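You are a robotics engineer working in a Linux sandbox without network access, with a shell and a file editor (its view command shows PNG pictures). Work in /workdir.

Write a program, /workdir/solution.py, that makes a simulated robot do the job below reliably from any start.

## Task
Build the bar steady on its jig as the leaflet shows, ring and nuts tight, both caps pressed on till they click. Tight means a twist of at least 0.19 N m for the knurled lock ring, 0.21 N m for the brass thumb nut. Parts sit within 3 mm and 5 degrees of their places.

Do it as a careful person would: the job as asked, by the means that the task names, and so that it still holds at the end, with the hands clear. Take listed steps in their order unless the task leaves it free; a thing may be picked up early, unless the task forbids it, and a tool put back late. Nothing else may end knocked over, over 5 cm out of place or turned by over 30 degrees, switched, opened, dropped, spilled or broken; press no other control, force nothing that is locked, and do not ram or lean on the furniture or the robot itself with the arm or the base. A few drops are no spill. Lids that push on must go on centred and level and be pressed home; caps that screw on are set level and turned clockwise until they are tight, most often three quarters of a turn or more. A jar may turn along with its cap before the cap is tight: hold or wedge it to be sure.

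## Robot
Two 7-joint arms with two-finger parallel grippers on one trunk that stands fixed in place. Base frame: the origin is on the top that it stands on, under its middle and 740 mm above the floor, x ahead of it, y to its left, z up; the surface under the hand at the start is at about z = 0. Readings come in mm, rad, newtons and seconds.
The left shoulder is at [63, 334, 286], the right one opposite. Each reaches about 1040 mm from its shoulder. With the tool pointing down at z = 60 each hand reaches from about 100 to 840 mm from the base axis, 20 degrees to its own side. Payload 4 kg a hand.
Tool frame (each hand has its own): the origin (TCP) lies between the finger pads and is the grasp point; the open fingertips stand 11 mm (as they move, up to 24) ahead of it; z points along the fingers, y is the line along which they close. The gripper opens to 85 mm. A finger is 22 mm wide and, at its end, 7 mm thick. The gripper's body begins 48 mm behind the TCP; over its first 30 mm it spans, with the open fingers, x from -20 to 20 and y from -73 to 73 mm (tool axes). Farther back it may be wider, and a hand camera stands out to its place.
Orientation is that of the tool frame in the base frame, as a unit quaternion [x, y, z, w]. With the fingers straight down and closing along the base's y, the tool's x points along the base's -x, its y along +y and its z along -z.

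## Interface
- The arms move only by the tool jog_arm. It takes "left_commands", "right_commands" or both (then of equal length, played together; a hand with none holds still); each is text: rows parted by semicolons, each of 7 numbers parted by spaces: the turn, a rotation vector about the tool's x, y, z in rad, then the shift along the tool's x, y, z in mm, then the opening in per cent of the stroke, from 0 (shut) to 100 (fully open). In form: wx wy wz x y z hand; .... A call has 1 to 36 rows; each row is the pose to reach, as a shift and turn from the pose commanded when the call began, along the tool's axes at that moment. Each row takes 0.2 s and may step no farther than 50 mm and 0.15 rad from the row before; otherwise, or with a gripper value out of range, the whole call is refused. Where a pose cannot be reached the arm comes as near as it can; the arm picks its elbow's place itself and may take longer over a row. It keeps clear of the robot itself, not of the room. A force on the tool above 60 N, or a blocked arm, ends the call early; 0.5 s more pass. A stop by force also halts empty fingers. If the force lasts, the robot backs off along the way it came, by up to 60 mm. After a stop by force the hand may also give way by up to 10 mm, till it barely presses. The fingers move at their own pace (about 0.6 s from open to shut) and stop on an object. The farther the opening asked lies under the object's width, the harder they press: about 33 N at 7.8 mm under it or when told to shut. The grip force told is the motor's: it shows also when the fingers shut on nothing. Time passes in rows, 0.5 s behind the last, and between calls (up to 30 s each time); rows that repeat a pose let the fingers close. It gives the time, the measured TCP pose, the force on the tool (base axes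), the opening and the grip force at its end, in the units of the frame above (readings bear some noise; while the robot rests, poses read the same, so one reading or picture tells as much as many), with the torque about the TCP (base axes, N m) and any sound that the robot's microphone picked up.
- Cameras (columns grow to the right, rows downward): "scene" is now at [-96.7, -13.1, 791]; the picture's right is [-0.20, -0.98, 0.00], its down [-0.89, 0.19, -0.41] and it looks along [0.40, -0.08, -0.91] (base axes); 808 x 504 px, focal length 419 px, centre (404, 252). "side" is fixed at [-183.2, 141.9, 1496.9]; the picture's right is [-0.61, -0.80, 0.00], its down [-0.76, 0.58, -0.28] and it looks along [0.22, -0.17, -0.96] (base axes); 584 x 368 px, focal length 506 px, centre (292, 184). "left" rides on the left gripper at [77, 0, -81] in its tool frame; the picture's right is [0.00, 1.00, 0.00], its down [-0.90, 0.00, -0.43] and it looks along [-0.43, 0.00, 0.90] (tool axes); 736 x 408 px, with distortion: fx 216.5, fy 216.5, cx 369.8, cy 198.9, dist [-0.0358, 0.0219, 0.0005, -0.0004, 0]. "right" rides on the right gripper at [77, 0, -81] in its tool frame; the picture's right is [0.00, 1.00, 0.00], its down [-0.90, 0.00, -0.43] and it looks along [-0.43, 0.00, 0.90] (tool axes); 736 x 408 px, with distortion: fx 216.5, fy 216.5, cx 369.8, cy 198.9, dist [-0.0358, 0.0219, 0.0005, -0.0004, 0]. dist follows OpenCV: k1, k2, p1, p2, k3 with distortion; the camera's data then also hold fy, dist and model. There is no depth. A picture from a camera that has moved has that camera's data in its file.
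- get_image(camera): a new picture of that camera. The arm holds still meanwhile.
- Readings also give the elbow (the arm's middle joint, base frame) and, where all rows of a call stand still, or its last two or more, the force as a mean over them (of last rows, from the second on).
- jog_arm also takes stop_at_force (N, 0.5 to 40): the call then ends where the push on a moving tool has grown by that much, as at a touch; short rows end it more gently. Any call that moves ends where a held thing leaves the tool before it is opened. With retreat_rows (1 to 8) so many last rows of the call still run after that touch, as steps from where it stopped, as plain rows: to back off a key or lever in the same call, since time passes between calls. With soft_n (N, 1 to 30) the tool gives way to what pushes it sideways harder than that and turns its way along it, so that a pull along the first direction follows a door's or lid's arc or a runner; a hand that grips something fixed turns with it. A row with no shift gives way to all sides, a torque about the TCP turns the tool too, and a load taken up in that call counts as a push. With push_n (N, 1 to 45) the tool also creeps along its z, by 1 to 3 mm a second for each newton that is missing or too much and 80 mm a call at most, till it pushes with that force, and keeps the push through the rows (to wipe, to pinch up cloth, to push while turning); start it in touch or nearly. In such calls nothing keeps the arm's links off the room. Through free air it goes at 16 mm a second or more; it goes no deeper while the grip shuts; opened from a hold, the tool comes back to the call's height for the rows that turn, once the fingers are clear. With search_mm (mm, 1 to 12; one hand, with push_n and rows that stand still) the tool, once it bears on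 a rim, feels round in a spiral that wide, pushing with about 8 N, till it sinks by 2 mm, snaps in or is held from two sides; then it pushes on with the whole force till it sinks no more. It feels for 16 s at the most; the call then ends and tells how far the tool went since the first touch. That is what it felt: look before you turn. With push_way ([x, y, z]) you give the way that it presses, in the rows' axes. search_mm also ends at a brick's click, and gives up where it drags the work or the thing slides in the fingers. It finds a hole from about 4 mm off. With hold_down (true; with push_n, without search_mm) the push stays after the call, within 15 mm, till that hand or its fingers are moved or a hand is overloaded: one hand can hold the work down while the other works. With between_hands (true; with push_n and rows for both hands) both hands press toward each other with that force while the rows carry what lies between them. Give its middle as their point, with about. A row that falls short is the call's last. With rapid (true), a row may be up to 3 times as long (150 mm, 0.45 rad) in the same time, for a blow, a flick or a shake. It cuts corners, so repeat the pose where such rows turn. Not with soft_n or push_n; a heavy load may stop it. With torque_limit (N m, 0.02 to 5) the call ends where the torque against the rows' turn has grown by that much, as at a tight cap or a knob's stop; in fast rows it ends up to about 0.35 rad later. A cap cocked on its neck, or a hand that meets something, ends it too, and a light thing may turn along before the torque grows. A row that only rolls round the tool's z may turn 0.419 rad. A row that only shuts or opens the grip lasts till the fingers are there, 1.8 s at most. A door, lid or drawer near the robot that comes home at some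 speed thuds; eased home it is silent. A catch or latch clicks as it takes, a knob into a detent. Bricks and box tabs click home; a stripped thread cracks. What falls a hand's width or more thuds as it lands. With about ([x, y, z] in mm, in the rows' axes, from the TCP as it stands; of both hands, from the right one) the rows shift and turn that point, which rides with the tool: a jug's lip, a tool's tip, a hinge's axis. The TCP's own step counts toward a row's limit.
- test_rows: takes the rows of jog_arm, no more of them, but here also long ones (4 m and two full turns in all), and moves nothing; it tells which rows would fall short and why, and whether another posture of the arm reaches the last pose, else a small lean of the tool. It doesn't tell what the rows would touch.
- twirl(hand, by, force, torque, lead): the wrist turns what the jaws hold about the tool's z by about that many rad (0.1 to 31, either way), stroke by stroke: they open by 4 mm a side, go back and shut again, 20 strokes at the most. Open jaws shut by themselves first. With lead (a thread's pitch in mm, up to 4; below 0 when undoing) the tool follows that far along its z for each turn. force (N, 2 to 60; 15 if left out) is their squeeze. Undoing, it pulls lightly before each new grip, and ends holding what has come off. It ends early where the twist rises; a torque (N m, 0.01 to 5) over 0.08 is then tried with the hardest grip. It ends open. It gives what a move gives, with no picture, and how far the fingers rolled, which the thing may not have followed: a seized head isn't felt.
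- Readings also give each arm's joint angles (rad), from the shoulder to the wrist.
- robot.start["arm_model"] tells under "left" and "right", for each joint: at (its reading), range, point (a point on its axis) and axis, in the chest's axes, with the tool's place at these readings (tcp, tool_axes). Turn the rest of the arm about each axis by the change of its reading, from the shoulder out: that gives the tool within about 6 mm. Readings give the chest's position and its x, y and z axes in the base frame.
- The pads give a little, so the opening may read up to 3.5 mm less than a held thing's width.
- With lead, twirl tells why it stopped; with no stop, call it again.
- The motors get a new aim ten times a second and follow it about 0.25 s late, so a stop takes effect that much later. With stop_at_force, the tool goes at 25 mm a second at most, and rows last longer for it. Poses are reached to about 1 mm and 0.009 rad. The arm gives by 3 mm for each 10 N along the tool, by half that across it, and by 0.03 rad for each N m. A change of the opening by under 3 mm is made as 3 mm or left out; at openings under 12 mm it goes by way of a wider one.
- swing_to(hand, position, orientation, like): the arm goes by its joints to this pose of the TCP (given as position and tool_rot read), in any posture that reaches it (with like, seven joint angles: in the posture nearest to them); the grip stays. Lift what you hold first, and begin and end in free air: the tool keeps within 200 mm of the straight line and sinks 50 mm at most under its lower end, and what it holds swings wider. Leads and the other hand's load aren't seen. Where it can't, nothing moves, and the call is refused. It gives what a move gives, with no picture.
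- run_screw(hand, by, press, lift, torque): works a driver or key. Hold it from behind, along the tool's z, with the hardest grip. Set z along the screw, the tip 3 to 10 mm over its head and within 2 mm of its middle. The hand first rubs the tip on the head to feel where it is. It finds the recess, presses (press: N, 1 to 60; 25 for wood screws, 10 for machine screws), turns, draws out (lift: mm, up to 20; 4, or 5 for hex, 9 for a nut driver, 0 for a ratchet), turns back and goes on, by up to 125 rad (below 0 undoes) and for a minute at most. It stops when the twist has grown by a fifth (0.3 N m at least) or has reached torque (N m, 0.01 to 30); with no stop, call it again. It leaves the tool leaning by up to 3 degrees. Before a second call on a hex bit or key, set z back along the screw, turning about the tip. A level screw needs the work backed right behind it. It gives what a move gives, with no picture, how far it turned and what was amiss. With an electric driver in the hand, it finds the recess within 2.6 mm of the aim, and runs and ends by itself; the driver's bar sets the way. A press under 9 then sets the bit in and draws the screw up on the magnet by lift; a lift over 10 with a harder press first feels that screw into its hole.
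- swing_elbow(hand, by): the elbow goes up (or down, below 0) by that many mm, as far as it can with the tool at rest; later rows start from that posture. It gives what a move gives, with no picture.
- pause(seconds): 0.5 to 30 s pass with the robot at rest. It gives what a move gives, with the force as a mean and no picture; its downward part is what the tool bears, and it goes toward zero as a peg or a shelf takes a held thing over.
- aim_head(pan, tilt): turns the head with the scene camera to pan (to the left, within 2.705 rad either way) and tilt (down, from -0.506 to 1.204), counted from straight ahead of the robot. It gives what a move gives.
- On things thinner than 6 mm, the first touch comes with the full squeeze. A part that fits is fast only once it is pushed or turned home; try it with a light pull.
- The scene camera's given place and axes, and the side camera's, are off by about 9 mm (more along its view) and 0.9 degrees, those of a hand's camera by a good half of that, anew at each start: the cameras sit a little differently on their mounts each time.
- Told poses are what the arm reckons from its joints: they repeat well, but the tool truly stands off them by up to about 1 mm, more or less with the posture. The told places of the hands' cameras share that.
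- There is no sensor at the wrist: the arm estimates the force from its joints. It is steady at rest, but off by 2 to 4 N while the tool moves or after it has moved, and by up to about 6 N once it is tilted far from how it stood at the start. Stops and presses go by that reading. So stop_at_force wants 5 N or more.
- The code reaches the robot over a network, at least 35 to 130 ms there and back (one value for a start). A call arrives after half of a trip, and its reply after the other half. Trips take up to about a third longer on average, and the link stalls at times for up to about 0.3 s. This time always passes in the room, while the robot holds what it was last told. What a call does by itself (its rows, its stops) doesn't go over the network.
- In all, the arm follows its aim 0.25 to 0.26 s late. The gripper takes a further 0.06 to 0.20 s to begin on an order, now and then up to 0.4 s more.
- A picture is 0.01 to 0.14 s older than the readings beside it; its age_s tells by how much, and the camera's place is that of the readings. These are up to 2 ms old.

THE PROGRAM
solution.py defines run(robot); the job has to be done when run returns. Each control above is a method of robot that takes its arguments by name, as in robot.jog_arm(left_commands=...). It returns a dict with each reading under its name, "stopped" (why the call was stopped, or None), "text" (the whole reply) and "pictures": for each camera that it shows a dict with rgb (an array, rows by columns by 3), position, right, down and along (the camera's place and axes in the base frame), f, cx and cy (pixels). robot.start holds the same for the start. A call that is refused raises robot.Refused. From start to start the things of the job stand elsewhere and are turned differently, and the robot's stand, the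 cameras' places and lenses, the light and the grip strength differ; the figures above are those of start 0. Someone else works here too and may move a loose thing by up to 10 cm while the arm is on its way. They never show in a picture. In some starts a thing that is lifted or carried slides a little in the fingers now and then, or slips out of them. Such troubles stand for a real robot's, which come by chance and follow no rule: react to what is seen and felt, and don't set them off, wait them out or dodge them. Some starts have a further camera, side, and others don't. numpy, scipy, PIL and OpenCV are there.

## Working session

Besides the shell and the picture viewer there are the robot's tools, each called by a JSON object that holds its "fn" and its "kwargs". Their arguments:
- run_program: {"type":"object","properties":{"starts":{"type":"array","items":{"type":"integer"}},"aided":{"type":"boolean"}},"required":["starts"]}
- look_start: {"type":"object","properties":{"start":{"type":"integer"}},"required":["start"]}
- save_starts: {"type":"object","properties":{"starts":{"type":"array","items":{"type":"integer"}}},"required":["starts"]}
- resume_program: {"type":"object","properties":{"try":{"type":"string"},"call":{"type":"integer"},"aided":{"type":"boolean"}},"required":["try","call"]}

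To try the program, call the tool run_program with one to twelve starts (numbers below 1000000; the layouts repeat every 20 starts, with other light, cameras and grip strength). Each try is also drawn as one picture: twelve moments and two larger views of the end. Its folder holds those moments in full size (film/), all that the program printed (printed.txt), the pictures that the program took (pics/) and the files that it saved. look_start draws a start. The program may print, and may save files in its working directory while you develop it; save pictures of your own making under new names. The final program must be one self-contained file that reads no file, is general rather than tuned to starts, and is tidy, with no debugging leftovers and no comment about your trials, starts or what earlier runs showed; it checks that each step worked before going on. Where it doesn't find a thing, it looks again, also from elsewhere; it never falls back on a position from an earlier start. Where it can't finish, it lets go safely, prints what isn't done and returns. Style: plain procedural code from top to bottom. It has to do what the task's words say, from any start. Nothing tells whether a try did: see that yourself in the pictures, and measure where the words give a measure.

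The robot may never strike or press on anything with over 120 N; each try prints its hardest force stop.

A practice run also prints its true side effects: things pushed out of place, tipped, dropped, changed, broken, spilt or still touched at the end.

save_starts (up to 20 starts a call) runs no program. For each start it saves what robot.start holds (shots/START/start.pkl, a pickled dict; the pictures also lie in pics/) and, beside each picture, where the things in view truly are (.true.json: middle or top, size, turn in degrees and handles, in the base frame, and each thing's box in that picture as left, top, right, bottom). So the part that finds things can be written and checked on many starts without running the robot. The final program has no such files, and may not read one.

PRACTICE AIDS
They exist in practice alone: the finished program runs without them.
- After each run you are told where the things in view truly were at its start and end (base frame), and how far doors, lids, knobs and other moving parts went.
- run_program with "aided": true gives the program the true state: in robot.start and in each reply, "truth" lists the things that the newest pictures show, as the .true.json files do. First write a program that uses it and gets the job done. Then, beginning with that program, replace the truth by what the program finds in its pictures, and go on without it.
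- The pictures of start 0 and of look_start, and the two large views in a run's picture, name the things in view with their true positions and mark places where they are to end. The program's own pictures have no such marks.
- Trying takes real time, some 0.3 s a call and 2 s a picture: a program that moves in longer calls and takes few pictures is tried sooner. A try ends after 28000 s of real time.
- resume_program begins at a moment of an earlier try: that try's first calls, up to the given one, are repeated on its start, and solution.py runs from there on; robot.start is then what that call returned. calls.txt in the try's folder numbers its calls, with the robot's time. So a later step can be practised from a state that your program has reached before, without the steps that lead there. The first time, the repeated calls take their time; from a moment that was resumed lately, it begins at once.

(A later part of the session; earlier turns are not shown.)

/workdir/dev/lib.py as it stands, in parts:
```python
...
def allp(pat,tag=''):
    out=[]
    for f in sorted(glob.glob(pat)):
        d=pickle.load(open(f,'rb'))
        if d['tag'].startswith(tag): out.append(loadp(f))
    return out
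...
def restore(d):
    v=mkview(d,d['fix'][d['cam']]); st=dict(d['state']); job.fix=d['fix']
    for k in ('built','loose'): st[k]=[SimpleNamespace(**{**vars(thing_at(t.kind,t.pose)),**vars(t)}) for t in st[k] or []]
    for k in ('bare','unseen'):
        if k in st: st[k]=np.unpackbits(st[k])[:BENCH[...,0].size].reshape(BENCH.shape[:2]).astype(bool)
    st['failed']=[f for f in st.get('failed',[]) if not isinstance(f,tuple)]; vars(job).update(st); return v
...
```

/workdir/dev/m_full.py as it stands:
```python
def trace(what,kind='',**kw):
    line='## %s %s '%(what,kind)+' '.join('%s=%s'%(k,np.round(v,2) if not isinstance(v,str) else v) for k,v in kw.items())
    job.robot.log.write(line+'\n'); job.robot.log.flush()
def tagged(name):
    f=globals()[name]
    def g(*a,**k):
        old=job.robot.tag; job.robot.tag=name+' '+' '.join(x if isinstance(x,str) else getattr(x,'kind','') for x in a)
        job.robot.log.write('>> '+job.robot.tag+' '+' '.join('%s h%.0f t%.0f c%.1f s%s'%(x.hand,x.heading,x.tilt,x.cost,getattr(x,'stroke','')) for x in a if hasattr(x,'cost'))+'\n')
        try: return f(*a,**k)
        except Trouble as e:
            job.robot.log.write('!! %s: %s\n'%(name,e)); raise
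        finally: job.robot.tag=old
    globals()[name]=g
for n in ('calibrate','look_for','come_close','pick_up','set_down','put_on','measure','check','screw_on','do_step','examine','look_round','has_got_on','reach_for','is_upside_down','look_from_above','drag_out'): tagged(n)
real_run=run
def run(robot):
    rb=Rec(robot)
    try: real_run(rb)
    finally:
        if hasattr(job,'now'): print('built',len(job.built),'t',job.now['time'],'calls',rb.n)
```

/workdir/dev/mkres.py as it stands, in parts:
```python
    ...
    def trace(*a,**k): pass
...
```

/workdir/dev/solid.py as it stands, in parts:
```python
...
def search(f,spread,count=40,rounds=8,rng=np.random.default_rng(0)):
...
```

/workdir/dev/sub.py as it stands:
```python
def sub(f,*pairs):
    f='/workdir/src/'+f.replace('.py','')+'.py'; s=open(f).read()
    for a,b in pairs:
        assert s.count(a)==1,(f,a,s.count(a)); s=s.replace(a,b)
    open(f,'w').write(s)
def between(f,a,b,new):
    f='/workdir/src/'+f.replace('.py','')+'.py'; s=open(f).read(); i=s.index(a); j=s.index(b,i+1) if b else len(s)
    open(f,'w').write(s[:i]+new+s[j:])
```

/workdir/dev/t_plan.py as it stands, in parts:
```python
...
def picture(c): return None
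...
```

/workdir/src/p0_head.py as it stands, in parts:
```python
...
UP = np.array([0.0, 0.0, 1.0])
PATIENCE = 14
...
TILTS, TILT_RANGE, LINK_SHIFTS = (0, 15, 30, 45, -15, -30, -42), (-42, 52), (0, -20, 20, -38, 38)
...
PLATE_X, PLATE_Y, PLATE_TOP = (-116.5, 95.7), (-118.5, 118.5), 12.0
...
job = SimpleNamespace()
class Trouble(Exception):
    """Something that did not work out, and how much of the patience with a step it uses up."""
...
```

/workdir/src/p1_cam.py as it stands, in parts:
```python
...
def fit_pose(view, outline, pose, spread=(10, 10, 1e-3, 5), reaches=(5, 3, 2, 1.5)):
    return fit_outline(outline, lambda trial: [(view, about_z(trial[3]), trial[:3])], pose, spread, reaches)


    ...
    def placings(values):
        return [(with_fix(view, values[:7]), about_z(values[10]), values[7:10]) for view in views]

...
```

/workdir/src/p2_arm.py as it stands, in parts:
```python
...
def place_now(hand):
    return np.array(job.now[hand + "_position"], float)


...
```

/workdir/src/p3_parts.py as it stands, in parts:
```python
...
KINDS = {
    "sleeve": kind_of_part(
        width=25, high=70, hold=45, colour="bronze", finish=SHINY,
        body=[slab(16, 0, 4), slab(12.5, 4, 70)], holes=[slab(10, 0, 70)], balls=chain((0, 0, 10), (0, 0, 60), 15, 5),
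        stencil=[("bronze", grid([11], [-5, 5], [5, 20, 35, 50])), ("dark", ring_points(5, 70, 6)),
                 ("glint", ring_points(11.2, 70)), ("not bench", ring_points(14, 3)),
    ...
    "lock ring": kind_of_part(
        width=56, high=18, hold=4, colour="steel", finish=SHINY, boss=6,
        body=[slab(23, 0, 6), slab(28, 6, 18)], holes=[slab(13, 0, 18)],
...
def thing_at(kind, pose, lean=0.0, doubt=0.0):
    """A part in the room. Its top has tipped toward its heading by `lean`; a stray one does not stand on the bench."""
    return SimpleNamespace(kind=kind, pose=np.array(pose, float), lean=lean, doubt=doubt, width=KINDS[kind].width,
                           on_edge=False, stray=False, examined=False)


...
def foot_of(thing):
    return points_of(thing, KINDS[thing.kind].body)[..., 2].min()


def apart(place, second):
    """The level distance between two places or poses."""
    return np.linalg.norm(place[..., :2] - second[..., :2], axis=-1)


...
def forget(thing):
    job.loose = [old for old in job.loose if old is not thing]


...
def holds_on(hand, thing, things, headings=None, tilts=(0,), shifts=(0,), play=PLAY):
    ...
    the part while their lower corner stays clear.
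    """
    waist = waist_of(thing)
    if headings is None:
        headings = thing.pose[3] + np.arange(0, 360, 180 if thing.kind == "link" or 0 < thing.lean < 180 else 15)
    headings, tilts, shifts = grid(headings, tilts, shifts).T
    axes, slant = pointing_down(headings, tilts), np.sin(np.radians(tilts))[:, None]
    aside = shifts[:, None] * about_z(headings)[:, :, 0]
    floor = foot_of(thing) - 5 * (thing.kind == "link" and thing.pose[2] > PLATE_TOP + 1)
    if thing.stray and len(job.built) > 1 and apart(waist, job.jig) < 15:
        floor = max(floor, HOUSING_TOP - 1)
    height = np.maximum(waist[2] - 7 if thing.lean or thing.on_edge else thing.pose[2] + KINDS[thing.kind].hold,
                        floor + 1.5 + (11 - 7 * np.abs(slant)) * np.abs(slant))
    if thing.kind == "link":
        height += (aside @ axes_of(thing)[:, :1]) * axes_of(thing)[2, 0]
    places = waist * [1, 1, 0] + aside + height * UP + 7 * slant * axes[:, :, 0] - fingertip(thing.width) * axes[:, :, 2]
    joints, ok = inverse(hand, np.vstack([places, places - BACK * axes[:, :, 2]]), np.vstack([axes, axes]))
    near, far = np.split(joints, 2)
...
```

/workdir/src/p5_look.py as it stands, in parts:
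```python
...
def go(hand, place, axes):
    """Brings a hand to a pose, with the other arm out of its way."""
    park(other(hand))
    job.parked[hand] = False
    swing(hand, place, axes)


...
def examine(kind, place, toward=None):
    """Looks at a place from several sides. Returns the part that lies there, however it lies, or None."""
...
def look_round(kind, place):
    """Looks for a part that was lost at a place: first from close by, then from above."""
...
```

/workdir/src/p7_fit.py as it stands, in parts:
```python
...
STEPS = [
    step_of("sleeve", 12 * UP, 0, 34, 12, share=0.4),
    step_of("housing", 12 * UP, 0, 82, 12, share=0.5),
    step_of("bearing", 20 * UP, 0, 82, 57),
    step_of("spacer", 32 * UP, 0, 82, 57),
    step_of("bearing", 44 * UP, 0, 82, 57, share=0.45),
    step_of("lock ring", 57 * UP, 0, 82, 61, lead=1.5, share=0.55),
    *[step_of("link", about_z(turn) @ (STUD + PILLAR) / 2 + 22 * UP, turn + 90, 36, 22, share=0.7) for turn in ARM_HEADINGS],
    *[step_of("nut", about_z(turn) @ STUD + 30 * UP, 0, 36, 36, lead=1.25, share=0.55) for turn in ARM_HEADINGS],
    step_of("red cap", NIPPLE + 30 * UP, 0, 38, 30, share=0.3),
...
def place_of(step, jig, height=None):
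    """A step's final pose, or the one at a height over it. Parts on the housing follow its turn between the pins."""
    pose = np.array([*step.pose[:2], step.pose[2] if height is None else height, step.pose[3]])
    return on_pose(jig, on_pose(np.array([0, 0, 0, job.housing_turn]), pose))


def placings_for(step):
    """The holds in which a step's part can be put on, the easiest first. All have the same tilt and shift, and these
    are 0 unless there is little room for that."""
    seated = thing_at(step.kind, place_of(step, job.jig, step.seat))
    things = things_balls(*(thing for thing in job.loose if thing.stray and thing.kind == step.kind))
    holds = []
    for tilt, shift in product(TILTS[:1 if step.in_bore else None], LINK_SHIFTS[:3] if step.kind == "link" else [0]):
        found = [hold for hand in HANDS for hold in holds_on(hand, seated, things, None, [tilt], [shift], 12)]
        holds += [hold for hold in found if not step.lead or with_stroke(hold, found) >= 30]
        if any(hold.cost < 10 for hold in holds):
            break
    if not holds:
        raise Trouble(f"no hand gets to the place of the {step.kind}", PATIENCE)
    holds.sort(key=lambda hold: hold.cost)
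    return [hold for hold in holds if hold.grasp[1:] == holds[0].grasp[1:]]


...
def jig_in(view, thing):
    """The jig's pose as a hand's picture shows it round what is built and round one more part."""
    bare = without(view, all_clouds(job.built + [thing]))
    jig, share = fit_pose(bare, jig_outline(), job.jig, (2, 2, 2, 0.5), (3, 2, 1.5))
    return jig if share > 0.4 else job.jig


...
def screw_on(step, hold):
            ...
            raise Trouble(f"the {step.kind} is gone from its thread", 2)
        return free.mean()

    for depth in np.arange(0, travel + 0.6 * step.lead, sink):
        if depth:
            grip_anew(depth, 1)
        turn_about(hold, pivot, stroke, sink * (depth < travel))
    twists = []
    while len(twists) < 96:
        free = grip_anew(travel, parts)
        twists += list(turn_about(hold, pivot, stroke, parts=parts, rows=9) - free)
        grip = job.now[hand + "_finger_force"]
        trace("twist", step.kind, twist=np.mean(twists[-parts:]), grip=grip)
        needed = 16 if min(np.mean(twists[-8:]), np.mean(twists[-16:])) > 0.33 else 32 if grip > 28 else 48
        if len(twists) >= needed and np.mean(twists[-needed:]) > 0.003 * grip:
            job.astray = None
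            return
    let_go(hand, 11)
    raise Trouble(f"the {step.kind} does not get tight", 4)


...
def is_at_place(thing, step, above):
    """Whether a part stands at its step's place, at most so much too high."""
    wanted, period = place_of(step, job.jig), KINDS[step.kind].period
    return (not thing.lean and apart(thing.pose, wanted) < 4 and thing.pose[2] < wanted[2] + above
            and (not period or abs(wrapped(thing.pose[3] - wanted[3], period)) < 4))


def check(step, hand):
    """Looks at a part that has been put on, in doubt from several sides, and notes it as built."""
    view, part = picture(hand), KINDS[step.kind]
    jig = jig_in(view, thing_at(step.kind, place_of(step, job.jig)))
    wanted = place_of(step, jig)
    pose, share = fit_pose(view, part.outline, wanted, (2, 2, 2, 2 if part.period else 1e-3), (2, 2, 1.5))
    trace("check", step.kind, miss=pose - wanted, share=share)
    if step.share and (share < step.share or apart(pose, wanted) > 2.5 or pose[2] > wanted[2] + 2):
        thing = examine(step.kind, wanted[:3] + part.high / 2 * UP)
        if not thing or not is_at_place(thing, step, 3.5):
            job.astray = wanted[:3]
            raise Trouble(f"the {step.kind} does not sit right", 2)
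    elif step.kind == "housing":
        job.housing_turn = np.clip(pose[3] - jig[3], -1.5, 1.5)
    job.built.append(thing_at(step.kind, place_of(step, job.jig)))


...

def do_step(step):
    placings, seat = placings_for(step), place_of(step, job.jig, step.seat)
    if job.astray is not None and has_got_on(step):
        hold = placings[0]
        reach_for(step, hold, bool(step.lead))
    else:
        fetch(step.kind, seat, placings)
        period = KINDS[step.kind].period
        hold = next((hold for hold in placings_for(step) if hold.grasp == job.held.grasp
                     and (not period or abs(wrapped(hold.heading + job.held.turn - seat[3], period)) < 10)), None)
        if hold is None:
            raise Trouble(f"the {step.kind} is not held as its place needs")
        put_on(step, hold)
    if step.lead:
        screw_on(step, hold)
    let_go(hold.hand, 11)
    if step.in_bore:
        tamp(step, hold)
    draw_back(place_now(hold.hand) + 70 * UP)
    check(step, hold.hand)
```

```bash
cd /workdir; cat > dev/t_pres.py <<'E'
exec(open('dev/lib.py').read())
import collections
R=collections.defaultdict(list)
for run in sorted(glob.glob('runs/029_start*')+glob.glob('runs/024_start*')):
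    for d in allp(run+'/p*.pkl','check'):
        if hasattr(job,'arms'): del job.arms
        v=restore(d); n=len(job.built)
        if run[-2:] in('65','69'): continue
        built=list(job.built)
        for k,pos in ((n,1),(n+1,0)):
            if k>=len(STEPS): continue
            step=STEPS[k]; part=KINDS[step.kind]
            if not step.share: continue
            job.built=built+([thing_at(STEPS[n].kind,place_of(STEPS[n],job.jig))] if not pos else [])
            jig=jig_in(v,thing_at(step.kind,place_of(step,job.jig))); wanted=place_of(step,jig)
            pose,share=fit_pose(v,part.outline,wanted,(2,2,2,2 if part.period else 1e-3),(2,2,1.5))
            ok=not(share<step.share or apart(pose,wanted)>2.5 or pose[2]>wanted[2]+2)
            R[k,step.kind,pos].append((share,ok))
for key in sorted(R):
    a=np.array(R[key]); print(key,len(a),'share %.2f %.2f %.2f'%tuple(np.percentile(a[:,0],[0,50,100])),'pass',int(a[:,1].sum()))
E
python3 dev/t_pres.py
```

```text
(0, 'sleeve', 1) 22 share 0.75 0.85 0.91 pass 22
(1, 'housing', 0) 22 share 0.10 0.17 0.44 pass 0
(1, 'housing', 1) 22 share 0.65 0.81 0.89 pass 22
(4, 'bearing', 0) 19 share 0.16 0.41 0.48 pass 3
(4, 'bearing', 1) 16 share 0.55 0.65 0.75 pass 16
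(5, 'lock ring', 0) 16 share 0.35 0.42 0.52 pass 0
(5, 'lock ring', 1) 9 share 0.73 0.82 0.93 pass 9
(6, 'link', 0) 9 share 0.28 0.39 0.53 pass 0
(6, 'link', 1) 13 share 0.33 0.90 0.94 pass 12
(7, 'link', 0) 13 share 0.23 0.35 0.86 pass 2
(7, 'link', 1) 12 share 0.61 0.89 0.96 pass 11
(8, 'link', 0) 12 share 0.18 0.34 0.42 pass 0
(8, 'link', 1) 9 share 0.93 0.94 0.96 pass 9
(9, 'nut', 0) 9 share 0.28 0.35 0.53 pass 0
(9, 'nut', 1) 9 share 0.77 0.87 0.97 pass 9
(10, 'nut', 0) 9 share 0.16 0.31 0.57 pass 1
(10, 'nut', 1) 9 share 0.87 0.89 0.97 pass 9
(11, 'nut', 0) 9 share 0.00 0.30 0.44 pass 0
(11, 'nut', 1) 9 share 0.80 0.92 0.97 pass 9
(12, 'red cap', 0) 9 share 0.00 0.48 0.68 pass 6
(12, 'red cap', 1) 9 share 0.68 0.86 0.96 pass 9
(13, 'yellow cap', 0) 9 share 0.36 0.53 0.71 pass 3
(13, 'yellow cap', 1) 9 share 0.77 0.90 0.97 pass 9
```

```bash
cd /workdir; cat > dev/t_slips.py <<'E'
import re,glob,sys
for log in sorted(glob.glob('runs/0[2-9]*/log.txt')):
    L=open(log).read().split('\n'); 
    held=None; hist=[]
    for i,l in enumerate(L):
        m=re.match(r'(\d+) (\w+) .*? ([lr]) t([\d.]+) (\[[^\]]*\]).* w([\d.]+) g(\d+)',l)
        if l.startswith('>> pick_up'): kind=l[11:22]; hist=[]
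        if l.startswith('>> screw_on') or l.startswith('## DROP') or l.startswith('## touch'): hist=None
        if m and hist is not None:
            w,g=float(m.group(6)),int(m.group(7))
            if g>10 and w>5: hist.append((m.group(2)[:3],float(m.group(4)),m.group(5),w))
            elif hist and g>10 and w<hist[-1][3]-4 or (hist and 'left the tool' in l):
                print(log[5:16],m.group(1),kind,'after %d calls %.1fs'%(len(hist),float(m.group(4))-hist[0][1]),m.group(2),hist[-1][2],'->',m.group(5),w); hist=None
            elif g<=10: hist=[]
E
python3 dev/t_slips.py
```

```text
020_start11 66  housing le after 1 calls 1.6s jog_arm [329.4, 216.4, 47.0] -> [329.3, 215.6, 137.9] 5.2
020_start12 97  housing le after 1 calls 1.7s jog_arm [356.5, 266.3, 47.2] -> [356.3, 266.8, 137.2] 0.0
020_start12 163  bearing ri after 1 calls 1.4s jog_arm [216.3, 143.6, 26.5] -> [216.3, 143.4, 115.6] 0.0
020_start12 246  bearing le after 2 calls 3.9s swing_to [75.3, -125.7, 116.8] -> [311.2, -104.0, 174.4] 0.0
020_start13 137  spacer lef after 1 calls 1.3s jog_arm [626.5, 516.3, 27.1] -> [625.5, 516.1, 116.4] 0.0
020_start13 334  link left  after 1 calls 1.3s jog_arm [29.4, -142.2, 39.4] -> [29.3, -141.9, 128.2] 0.0
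020_start13 450  nut left h after 2 calls 2.7s swing_to [265.2, -133.1, 117.6] -> [307.9, -62.8, 133.6] 0.0
020_start13 860  nut left h after 2 calls 5.7s swing_to [-193.8, 100.4, 117.2] -> [-42.1, 228.5, 162.2] 0.0
020_start4/ 100  bearing ri after 1 calls 1.2s jog_arm [361.9, 40.7, 26.1] -> [361.2, 41.2, 117.0] 0.0
020_start4/ 674  nut right  after 3 calls 6.5s swing_to [277.1, -655.9, 280.4] -> [454.4, -453.6, 296.7] 0.0
022_start11 48  sleeve lef after 2 calls 2.4s swing_to [101.4, -146.6, 124.3] -> [151.7, -169.4, 127.5] 0.0
022_start12 88  bearing ri after 1 calls 1.5s jog_arm [212.6, 142.8, 26.4] -> [212.2, 142.9, 81.9] 22.9
022_start12 103  bearing ri after 2 calls 2.9s swing_to [209.8, 141.9, 81.4] -> [278.1, 52.7, 111.7] 0.0
022_start12 262  spacer lef after 1 calls 1.0s jog_arm [311.5, -105.6, 83.6] -> [310.8, -103.5, 145.1] 0.0
022_start13 415  link left  after 3 calls 12.9s swing_to [225.3, 99.4, 407.1] -> [61.1, 87.4, 305.0] 0.0
022_start13 472  link left  after 5 calls 13.3s jog_arm [230.7, 70.6, 71.8] -> [231.2, 71.2, 54.1] 0.0
022_start18 263  lock ring  after 1 calls 1.6s jog_arm [-46.6, 196.0, 24.3] -> [-45.9, 196.2, 113.9] 0.0
022_start18 985  yellow cap after 2 calls 2.7s swing_to [100.0, -91.2, 88.7] -> [185.5, -92.8, 87.0] 0.0
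022_start18 1034  yellow cap after 3 calls 7.4s swing_to [145.3, -171.0, 78.5] -> [188.0, -166.6, 66.7] 0.0
024_start22 288  spacer rig after 2 calls 3.3s swing_to [278.8, -43.5, 93.9] -> [340.0, 97.4, 76.2] 0.0
024_start22 365  bearing le after 2 calls 2.7s swing_to [304.2, -11.8, 93.9] -> [338.2, 104.8, 82.2] 0.0
024_start24 286  spacer rig after 2 calls 3.0s swing_to [107.3, 218.3, 89.1] -> [176.1, 118.7, 116.8] 0.0
024_start28 625  lock ring  after 1 calls 1.5s jog_arm [303.6, -263.9, 45.9] -> [307.5, -262.5, 106.7] 0.0
024_start29 45  sleeve lef after 1 calls 1.6s jog_arm [70.6, -189.3, 69.2] -> [70.3, -188.3, 124.2] 0.0
024_start29 109  housing le after 1 calls 1.6s jog_arm [357.6, 174.8, 47.5] -> [358.1, 173.9, 102.1] 26.5
024_start29 128  housing ri after 1 calls 1.5s jog_arm [355.8, 174.8, 47.6] -> [356.0, 174.3, 103.1] 24.5
024_start30 275  spacer rig after 1 calls 1.2s jog_arm [342.7, 115.2, 27.1] -> [342.7, 115.7, 82.2] 16.8
024_start30 353  bearing le after 1 calls 1.2s jog_arm [281.1, 8.1, 39.1] -> [280.4, 7.3, 93.0] 26.4
024_start30 393  bearing ri after 2 calls 2.9s swing_to [342.3, 115.2, 82.0] -> [352.0, 5.1, 124.4] 0.0
024_start30 412  bearing le after 2 calls 2.5s swing_to [354.4, 75.8, 81.4] -> [346.3, 36.7, 95.6] 0.0
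024_start31 126  link right after 1 calls 1.1s jog_arm [245.0, -494.8, 39.8] -> [259.3, -497.0, 94.2] 0.0
024_start31 255  nut right  after 2 calls 4.0s swing_to [255.9, -597.3, 82.1] -> [371.9, -389.9, 92.7] 0.0
024_start31 294  nut right  after 2 calls 5.6s swing_to [345.1, -537.4, 82.3] -> [352.5, -355.1, 93.5] 0.0
024_start31 332  nut right  after 2 calls 4.5s swing_to [393.6, -526.5, 82.7] -> [391.2, -168.1, 101.8] 0.0
026_start40 195  bearing ri after 1 calls 1.1s jog_arm [29.0, 89.2, 26.9] -> [32.7, 105.0, 82.0] 26.9
026_start40 228  bearing le after 1 calls 1.4s jog_arm [161.4, 0.8, 26.1] -> [162.4, 0.6, 81.6] 12.9
026_start41 120  link right after 5 calls 7.5s jog_arm [366.4, -571.4, 79.5] -> [366.5, -571.1, 50.0] 0.0
026_start42 236  bearing ri after 2 calls 3.3s swing_to [397.0, 59.1, 81.6] -> [329.4, -81.2, 147.9] 0.0
026_start42 253  bearing le after 1 calls 1.3s jog_arm [405.0, 76.2, 27.0] -> [404.2, 75.8, 81.1] 32.8
026_start42 271  bearing ri after 1 calls 1.2s jog_arm [382.5, 59.9, 26.9] -> [382.8, 58.9, 81.3] 16.8
026_start42 462  bearing le after 1 calls 1.1s jog_arm [340.1, 114.8, 26.2] -> [339.6, 115.2, 81.7] 15.2
026_start42 523  lock ring  after 1 calls 1.3s jog_arm [103.5, -157.0, 24.4] -> [136.4, -154.3, 78.8] 0.0
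026_start44 410  lock ring  after 1 calls 1.3s jog_arm [320.4, -25.7, 34.3] -> [321.3, -25.2, 89.3] 32.0
026_start57 133  link left  after 1 calls 1.1s jog_arm [460.0, -75.8, 25.4] -> [459.2, -74.8, 80.8] 0.0
026_start57 349  nut left h after 5 calls 7.7s jog_arm [122.0, -217.0, 53.2] -> [122.2, -217.5, 39.8] 0.0
026_start57 412  nut right  after 1 calls 1.2s jog_arm [243.8, -114.0, 46.9] -> [277.7, -90.0, 119.9] 0.0
027_start15 64  link right after 14 calls 27.9s swing_to [128.1, 210.5, 113.4] -> [128.6, 191.9, 101.5] 0.0
029_start63 311  lock ring  after 1 calls 1.1s jog_arm [331.9, -90.7, 44.4] -> [346.7, -63.6, 91.0] 36.1
029_start63 398  lock ring  after 1 calls 1.2s jog_arm [317.4, -81.9, 44.0] -> [325.1, -66.7, 103.3] 0.0
029_start68 47  sleeve  le after 2 calls 2.7s swing_to [126.7, -233.2, 123.7] -> [165.2, -216.3, 124.8] 0.0
029_start68 724  nut  left  after 2 calls 3.4s swing_to [166.2, -384.7, 82.8] -> [219.0, -328.0, 93.7] 0.0
029_start76 94  bearing  r after 1 calls 1.3s jog_arm [235.0, 289.9, 26.0] -> [234.2, 290.2, 81.7] 10.8
029_start76 110  bearing  r after 3 calls 4.2s swing_to [273.5, 287.5, 94.4] -> [328.5, 196.7, 115.5] 0.0
```

```bash
cd /workdir; cp -r src src_old29; cat dev/sub.py; cat dev/build.sh; cat > tmp/ed.py <<'E'
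import sys; sys.path.insert(0,'dev')
from sub import *
sub('p3_parts',
('''width=56, high=18, hold=4, colour="steel"''','''width=56, high=18, hold=6.5, colour="steel"'''),
('''    floor = foot_of(thing) - 5 * (thing.kind == "link" and thing.pose[2] > PLATE_TOP + 1)
''','''    floor = foot_of(thing) + {"lock ring": 5, "link": -5 * (thing.pose[2] > PLATE_TOP + 1)}.get(thing.kind, 0)
'''))
sub('p7_fit',
('''82, 57, share=0.45),''','''82, 57, share=0.5),'''),
('''lead=1.5, share=0.55),''','''lead=1.5, share=0.62),'''),
('''lead=1.25, share=0.55)''','''lead=1.25, share=0.65)'''),
('''def placings_for(step):
    """The holds in which a step's part can be put on, the easiest first. All have the same tilt and shift, and these
    are 0 unless there is little room for that."""
''','''def placings_for(step):
    """The holds in which a step's part can be put on, the easiest first. All have the same tilt and shift: those of
    the hand that holds it, or else 0 unless there is little room for that."""
'''),
('''    holds = []
    for tilt, shift in product(TILTS[:1 if step.in_bore else None], LINK_SHIFTS[:3] if step.kind == "link" else [0]):
''','''    manners = product(TILTS[:1 if step.in_bore else None], LINK_SHIFTS[:3] if step.kind == "link" else [0])
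    holds = []
    for tilt, shift in [job.held.grasp[1:]] if job.held else manners:
'''),
('''    if not holds:
        raise Trouble(f"no hand gets to the place of the {step.kind}", PATIENCE)
''','''    if not holds:
        raise Trouble(f"no hand gets to the place of the {step.kind}", 2 if job.held else PATIENCE)
'''),
('''        needed = 16 if min(np.mean(twists[-8:]), np.mean(twists[-16:])) > 0.33 else 32 if grip > 28 else 48
''','''        is_hard = min(np.mean(twists[-8:]), np.mean(twists[-16:])) > 0.33
        needed = 16 if is_hard else round(np.interp(grip, [22, 30], [72, 32]))
'''),
('''    while len(twists) < 96:''','''    while len(twists) < 130:'''))
between('p7_fit','def check(step, hand):','def do_step(step):','''def shows_at_place(step, view, height=None):
    """Whether a picture shows a step's part at its place, or at a height over it, and the part's turn on the jig."""
    part = KINDS[step.kind]
    jig = jig_in(view, thing_at(step.kind, place_of(step, job.jig, height)))
    wanted = place_of(step, jig, height)
    pose, share = fit_pose(view, part.outline, wanted, (2, 2, 2, 2 if part.period else 1e-3), (2, 2, 1.5))
    trace("check", step.kind, miss=pose - wanted, share=share)
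    return share > step.share and apart(pose, wanted) < 2.5 and pose[2] < wanted[2] + 2, pose[3] - jig[3]


def check(step, hand):
    """Looks at a part that has been put on, in doubt from several sides, and notes it as built."""
    is_there, turn = shows_at_place(step, picture(hand)) if step.share else (True, 0)
    if not is_there:
        place = place_of(step, job.jig)[:3]
        thing = examine(step.kind, place + KINDS[step.kind].high / 2 * UP)
        if not thing or not is_at_place(thing, step, 3.5):
            job.astray = place
            raise Trouble(f"the {step.kind} does not sit right", 2)
    elif step.kind == "housing":
        job.housing_turn = np.clip(turn, -1.5, 1.5)
    job.built.append(thing_at(step.kind, place_of(step, job.jig)))


def has_got_on(step, hold):
    """After a mishap: looks for the part, and tells whether it has come to rest at its place."""
    place, job.astray = job.astray, None
    job.dropped.add(step.kind)
    if step.lead and apart(place, hold.place) < 40:
        go(hold.hand, hold.place + 70 * UP, hold.axes)
        view = picture(hold.hand)
        if any(shows_at_place(step, view, height)[0] for height in np.linspace(step.pose[2], step.seat, 3)):
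            return True
    thing = look_round(step.kind, place)
    if thing is None:
        return step.in_bore and apart(place, job.jig) < 15
    if step.clicks or not is_at_place(thing, step, step.seat - step.pose[2] + 3.5):
        return False
    forget(thing)
    return True


''')
sub('p7_fit',('''    if job.astray is not None and has_got_on(step):
        hold = placings[0]
''','''    hold = placings[0]
    if job.astray is not None and has_got_on(step, hold):
'''))
E
python3 tmp/ed.py; diff -r src src_old29 | head -150 >/dev/null; tail -32 src/p7_fit.py; cat dev/mkres.py
```

```text
def sub(f,*pairs):
    f='/workdir/src/'+f.replace('.py','')+'.py'; s=open(f).read()
    for a,b in pairs:
        assert s.count(a)==1,(f,a,s.count(a)); s=s.replace(a,b)
    open(f,'w').write(s)
def between(f,a,b,new):
    f='/workdir/src/'+f.replace('.py','')+'.py'; s=open(f).read(); i=s.index(a); j=s.index(b,i+1) if b else len(s)
    open(f,'w').write(s[:i]+new+s[j:])
#!/bin/bash
# build.sh [main]  -> solution.py
cd /workdir
if [ -z "$1" ]; then cat src/p*.py > solution.py; else cat src/p*.py dev/rec.py dev/$1.py > solution.py; fi
python3 -m py_compile solution.py && wc -l solution.py
            return True
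    thing = look_round(step.kind, place)
    if thing is None:
        return step.in_bore and apart(place, job.jig) < 15
    if step.clicks or not is_at_place(thing, step, step.seat - step.pose[2] + 3.5):
        return False
    forget(thing)
    return True


def do_step(step):
    placings, seat = placings_for(step), place_of(step, job.jig, step.seat)
    hold = placings[0]
    if job.astray is not None and has_got_on(step, hold):
        reach_for(step, hold, bool(step.lead))
    else:
        fetch(step.kind, seat, placings)
        period = KINDS[step.kind].period
        hold = next((hold for hold in placings_for(step) if hold.grasp == job.held.grasp
                     and (not period or abs(wrapped(hold.heading + job.held.turn - seat[3], period)) < 10)), None)
        if hold is None:
            raise Trouble(f"the {step.kind} is not held as its place needs")
        put_on(step, hold)
    if step.lead:
        screw_on(step, hold)
    let_go(hold.hand, 11)
    if step.in_bore:
        tamp(step, hold)
    draw_back(place_now(hold.hand) + 70 * UP)
    check(step, hold.hand)


# mkres.py RUN PIC body.py : solution.py that restores the job state of a picture and runs body
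exec(open('dev/lib.py').read())
import base64,zlib
run,n,body=sys.argv[1:4]
d=loadp('runs/%s/p%03d.pkl'%(run,int(n))); restore(d)
if 'bare' not in d['state']:
    def trace(*a,**k): pass
    for k in range(int(n)):
        e=loadp('runs/%s/p%03d.pkl'%(run,k))
        if e['tag'].startswith(('look','come')): v=restore(e); picture=lambda c:v; look(e['cam'])
    restore(d); job.parked={h:h!=d['cam'] for h in HANDS}; job.idle={h:arm_now(h) for h in HANDS}
st={k:v for k,v in vars(job).items() if k not in('robot','now','chance')}
code=''.join(open(f).read() for f in sorted(glob.glob('src/p*.py')))+open('dev/rec.py').read()+open('dev/m_full.py').read()
code+='\nimport base64,zlib\nSTATE=%r\n'%base64.b64encode(zlib.compress(pickle.dumps(st)))
code+='''def real_run(robot):
    vars(job).update(pickle.loads(zlib.decompress(base64.b64decode(STATE)))); job.robot=robot; job.chance=np.random.default_rng(0)
    job.now=robot.pause(seconds=0.5); job.opening={h:width_now(h) for h in HANDS}
    body()
'''+open(body).read()
open('solution.py','w').write(code); print('call of picture',d['call'])
```

```bash
cd /workdir; cat > dev/m_nut0.py <<'E'
import os,re
SEED=int(re.search(r'start(\d+)',os.getcwd()).group(1))
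_turn=turn_about
def turn_about(hold,pivot,angle,sink=0.0,parts=1,rows=1):
    if rows>1 and job.held and job.held.kind=='nut':
        n=len(job.built)-9
        if SEED in (60,64,10,76): rows=(9,20,4)[n]
        out=_turn(hold,pivot,angle,sink,parts,rows)
        r=job.robot.get_image(camera=hold.hand); P=place_now(hold.hand)
        T=[t for t in r.get('truth',[]) if t['name']=='brass thumb nut' and np.linalg.norm(np.array(t['centre'])[:2]-P[:2])<15]
        trace('yaw','nut',n=n,rows=rows,yaw=T[0]['yaw'] if T else 999)
        return out
    return _turn(hold,pivot,angle,sink,parts,rows)
E
cat dev/m_full.py dev/m_nut0.py > dev/m_nut.py; dev/build.sh m_nut
```

```text
2046 solution.py
```

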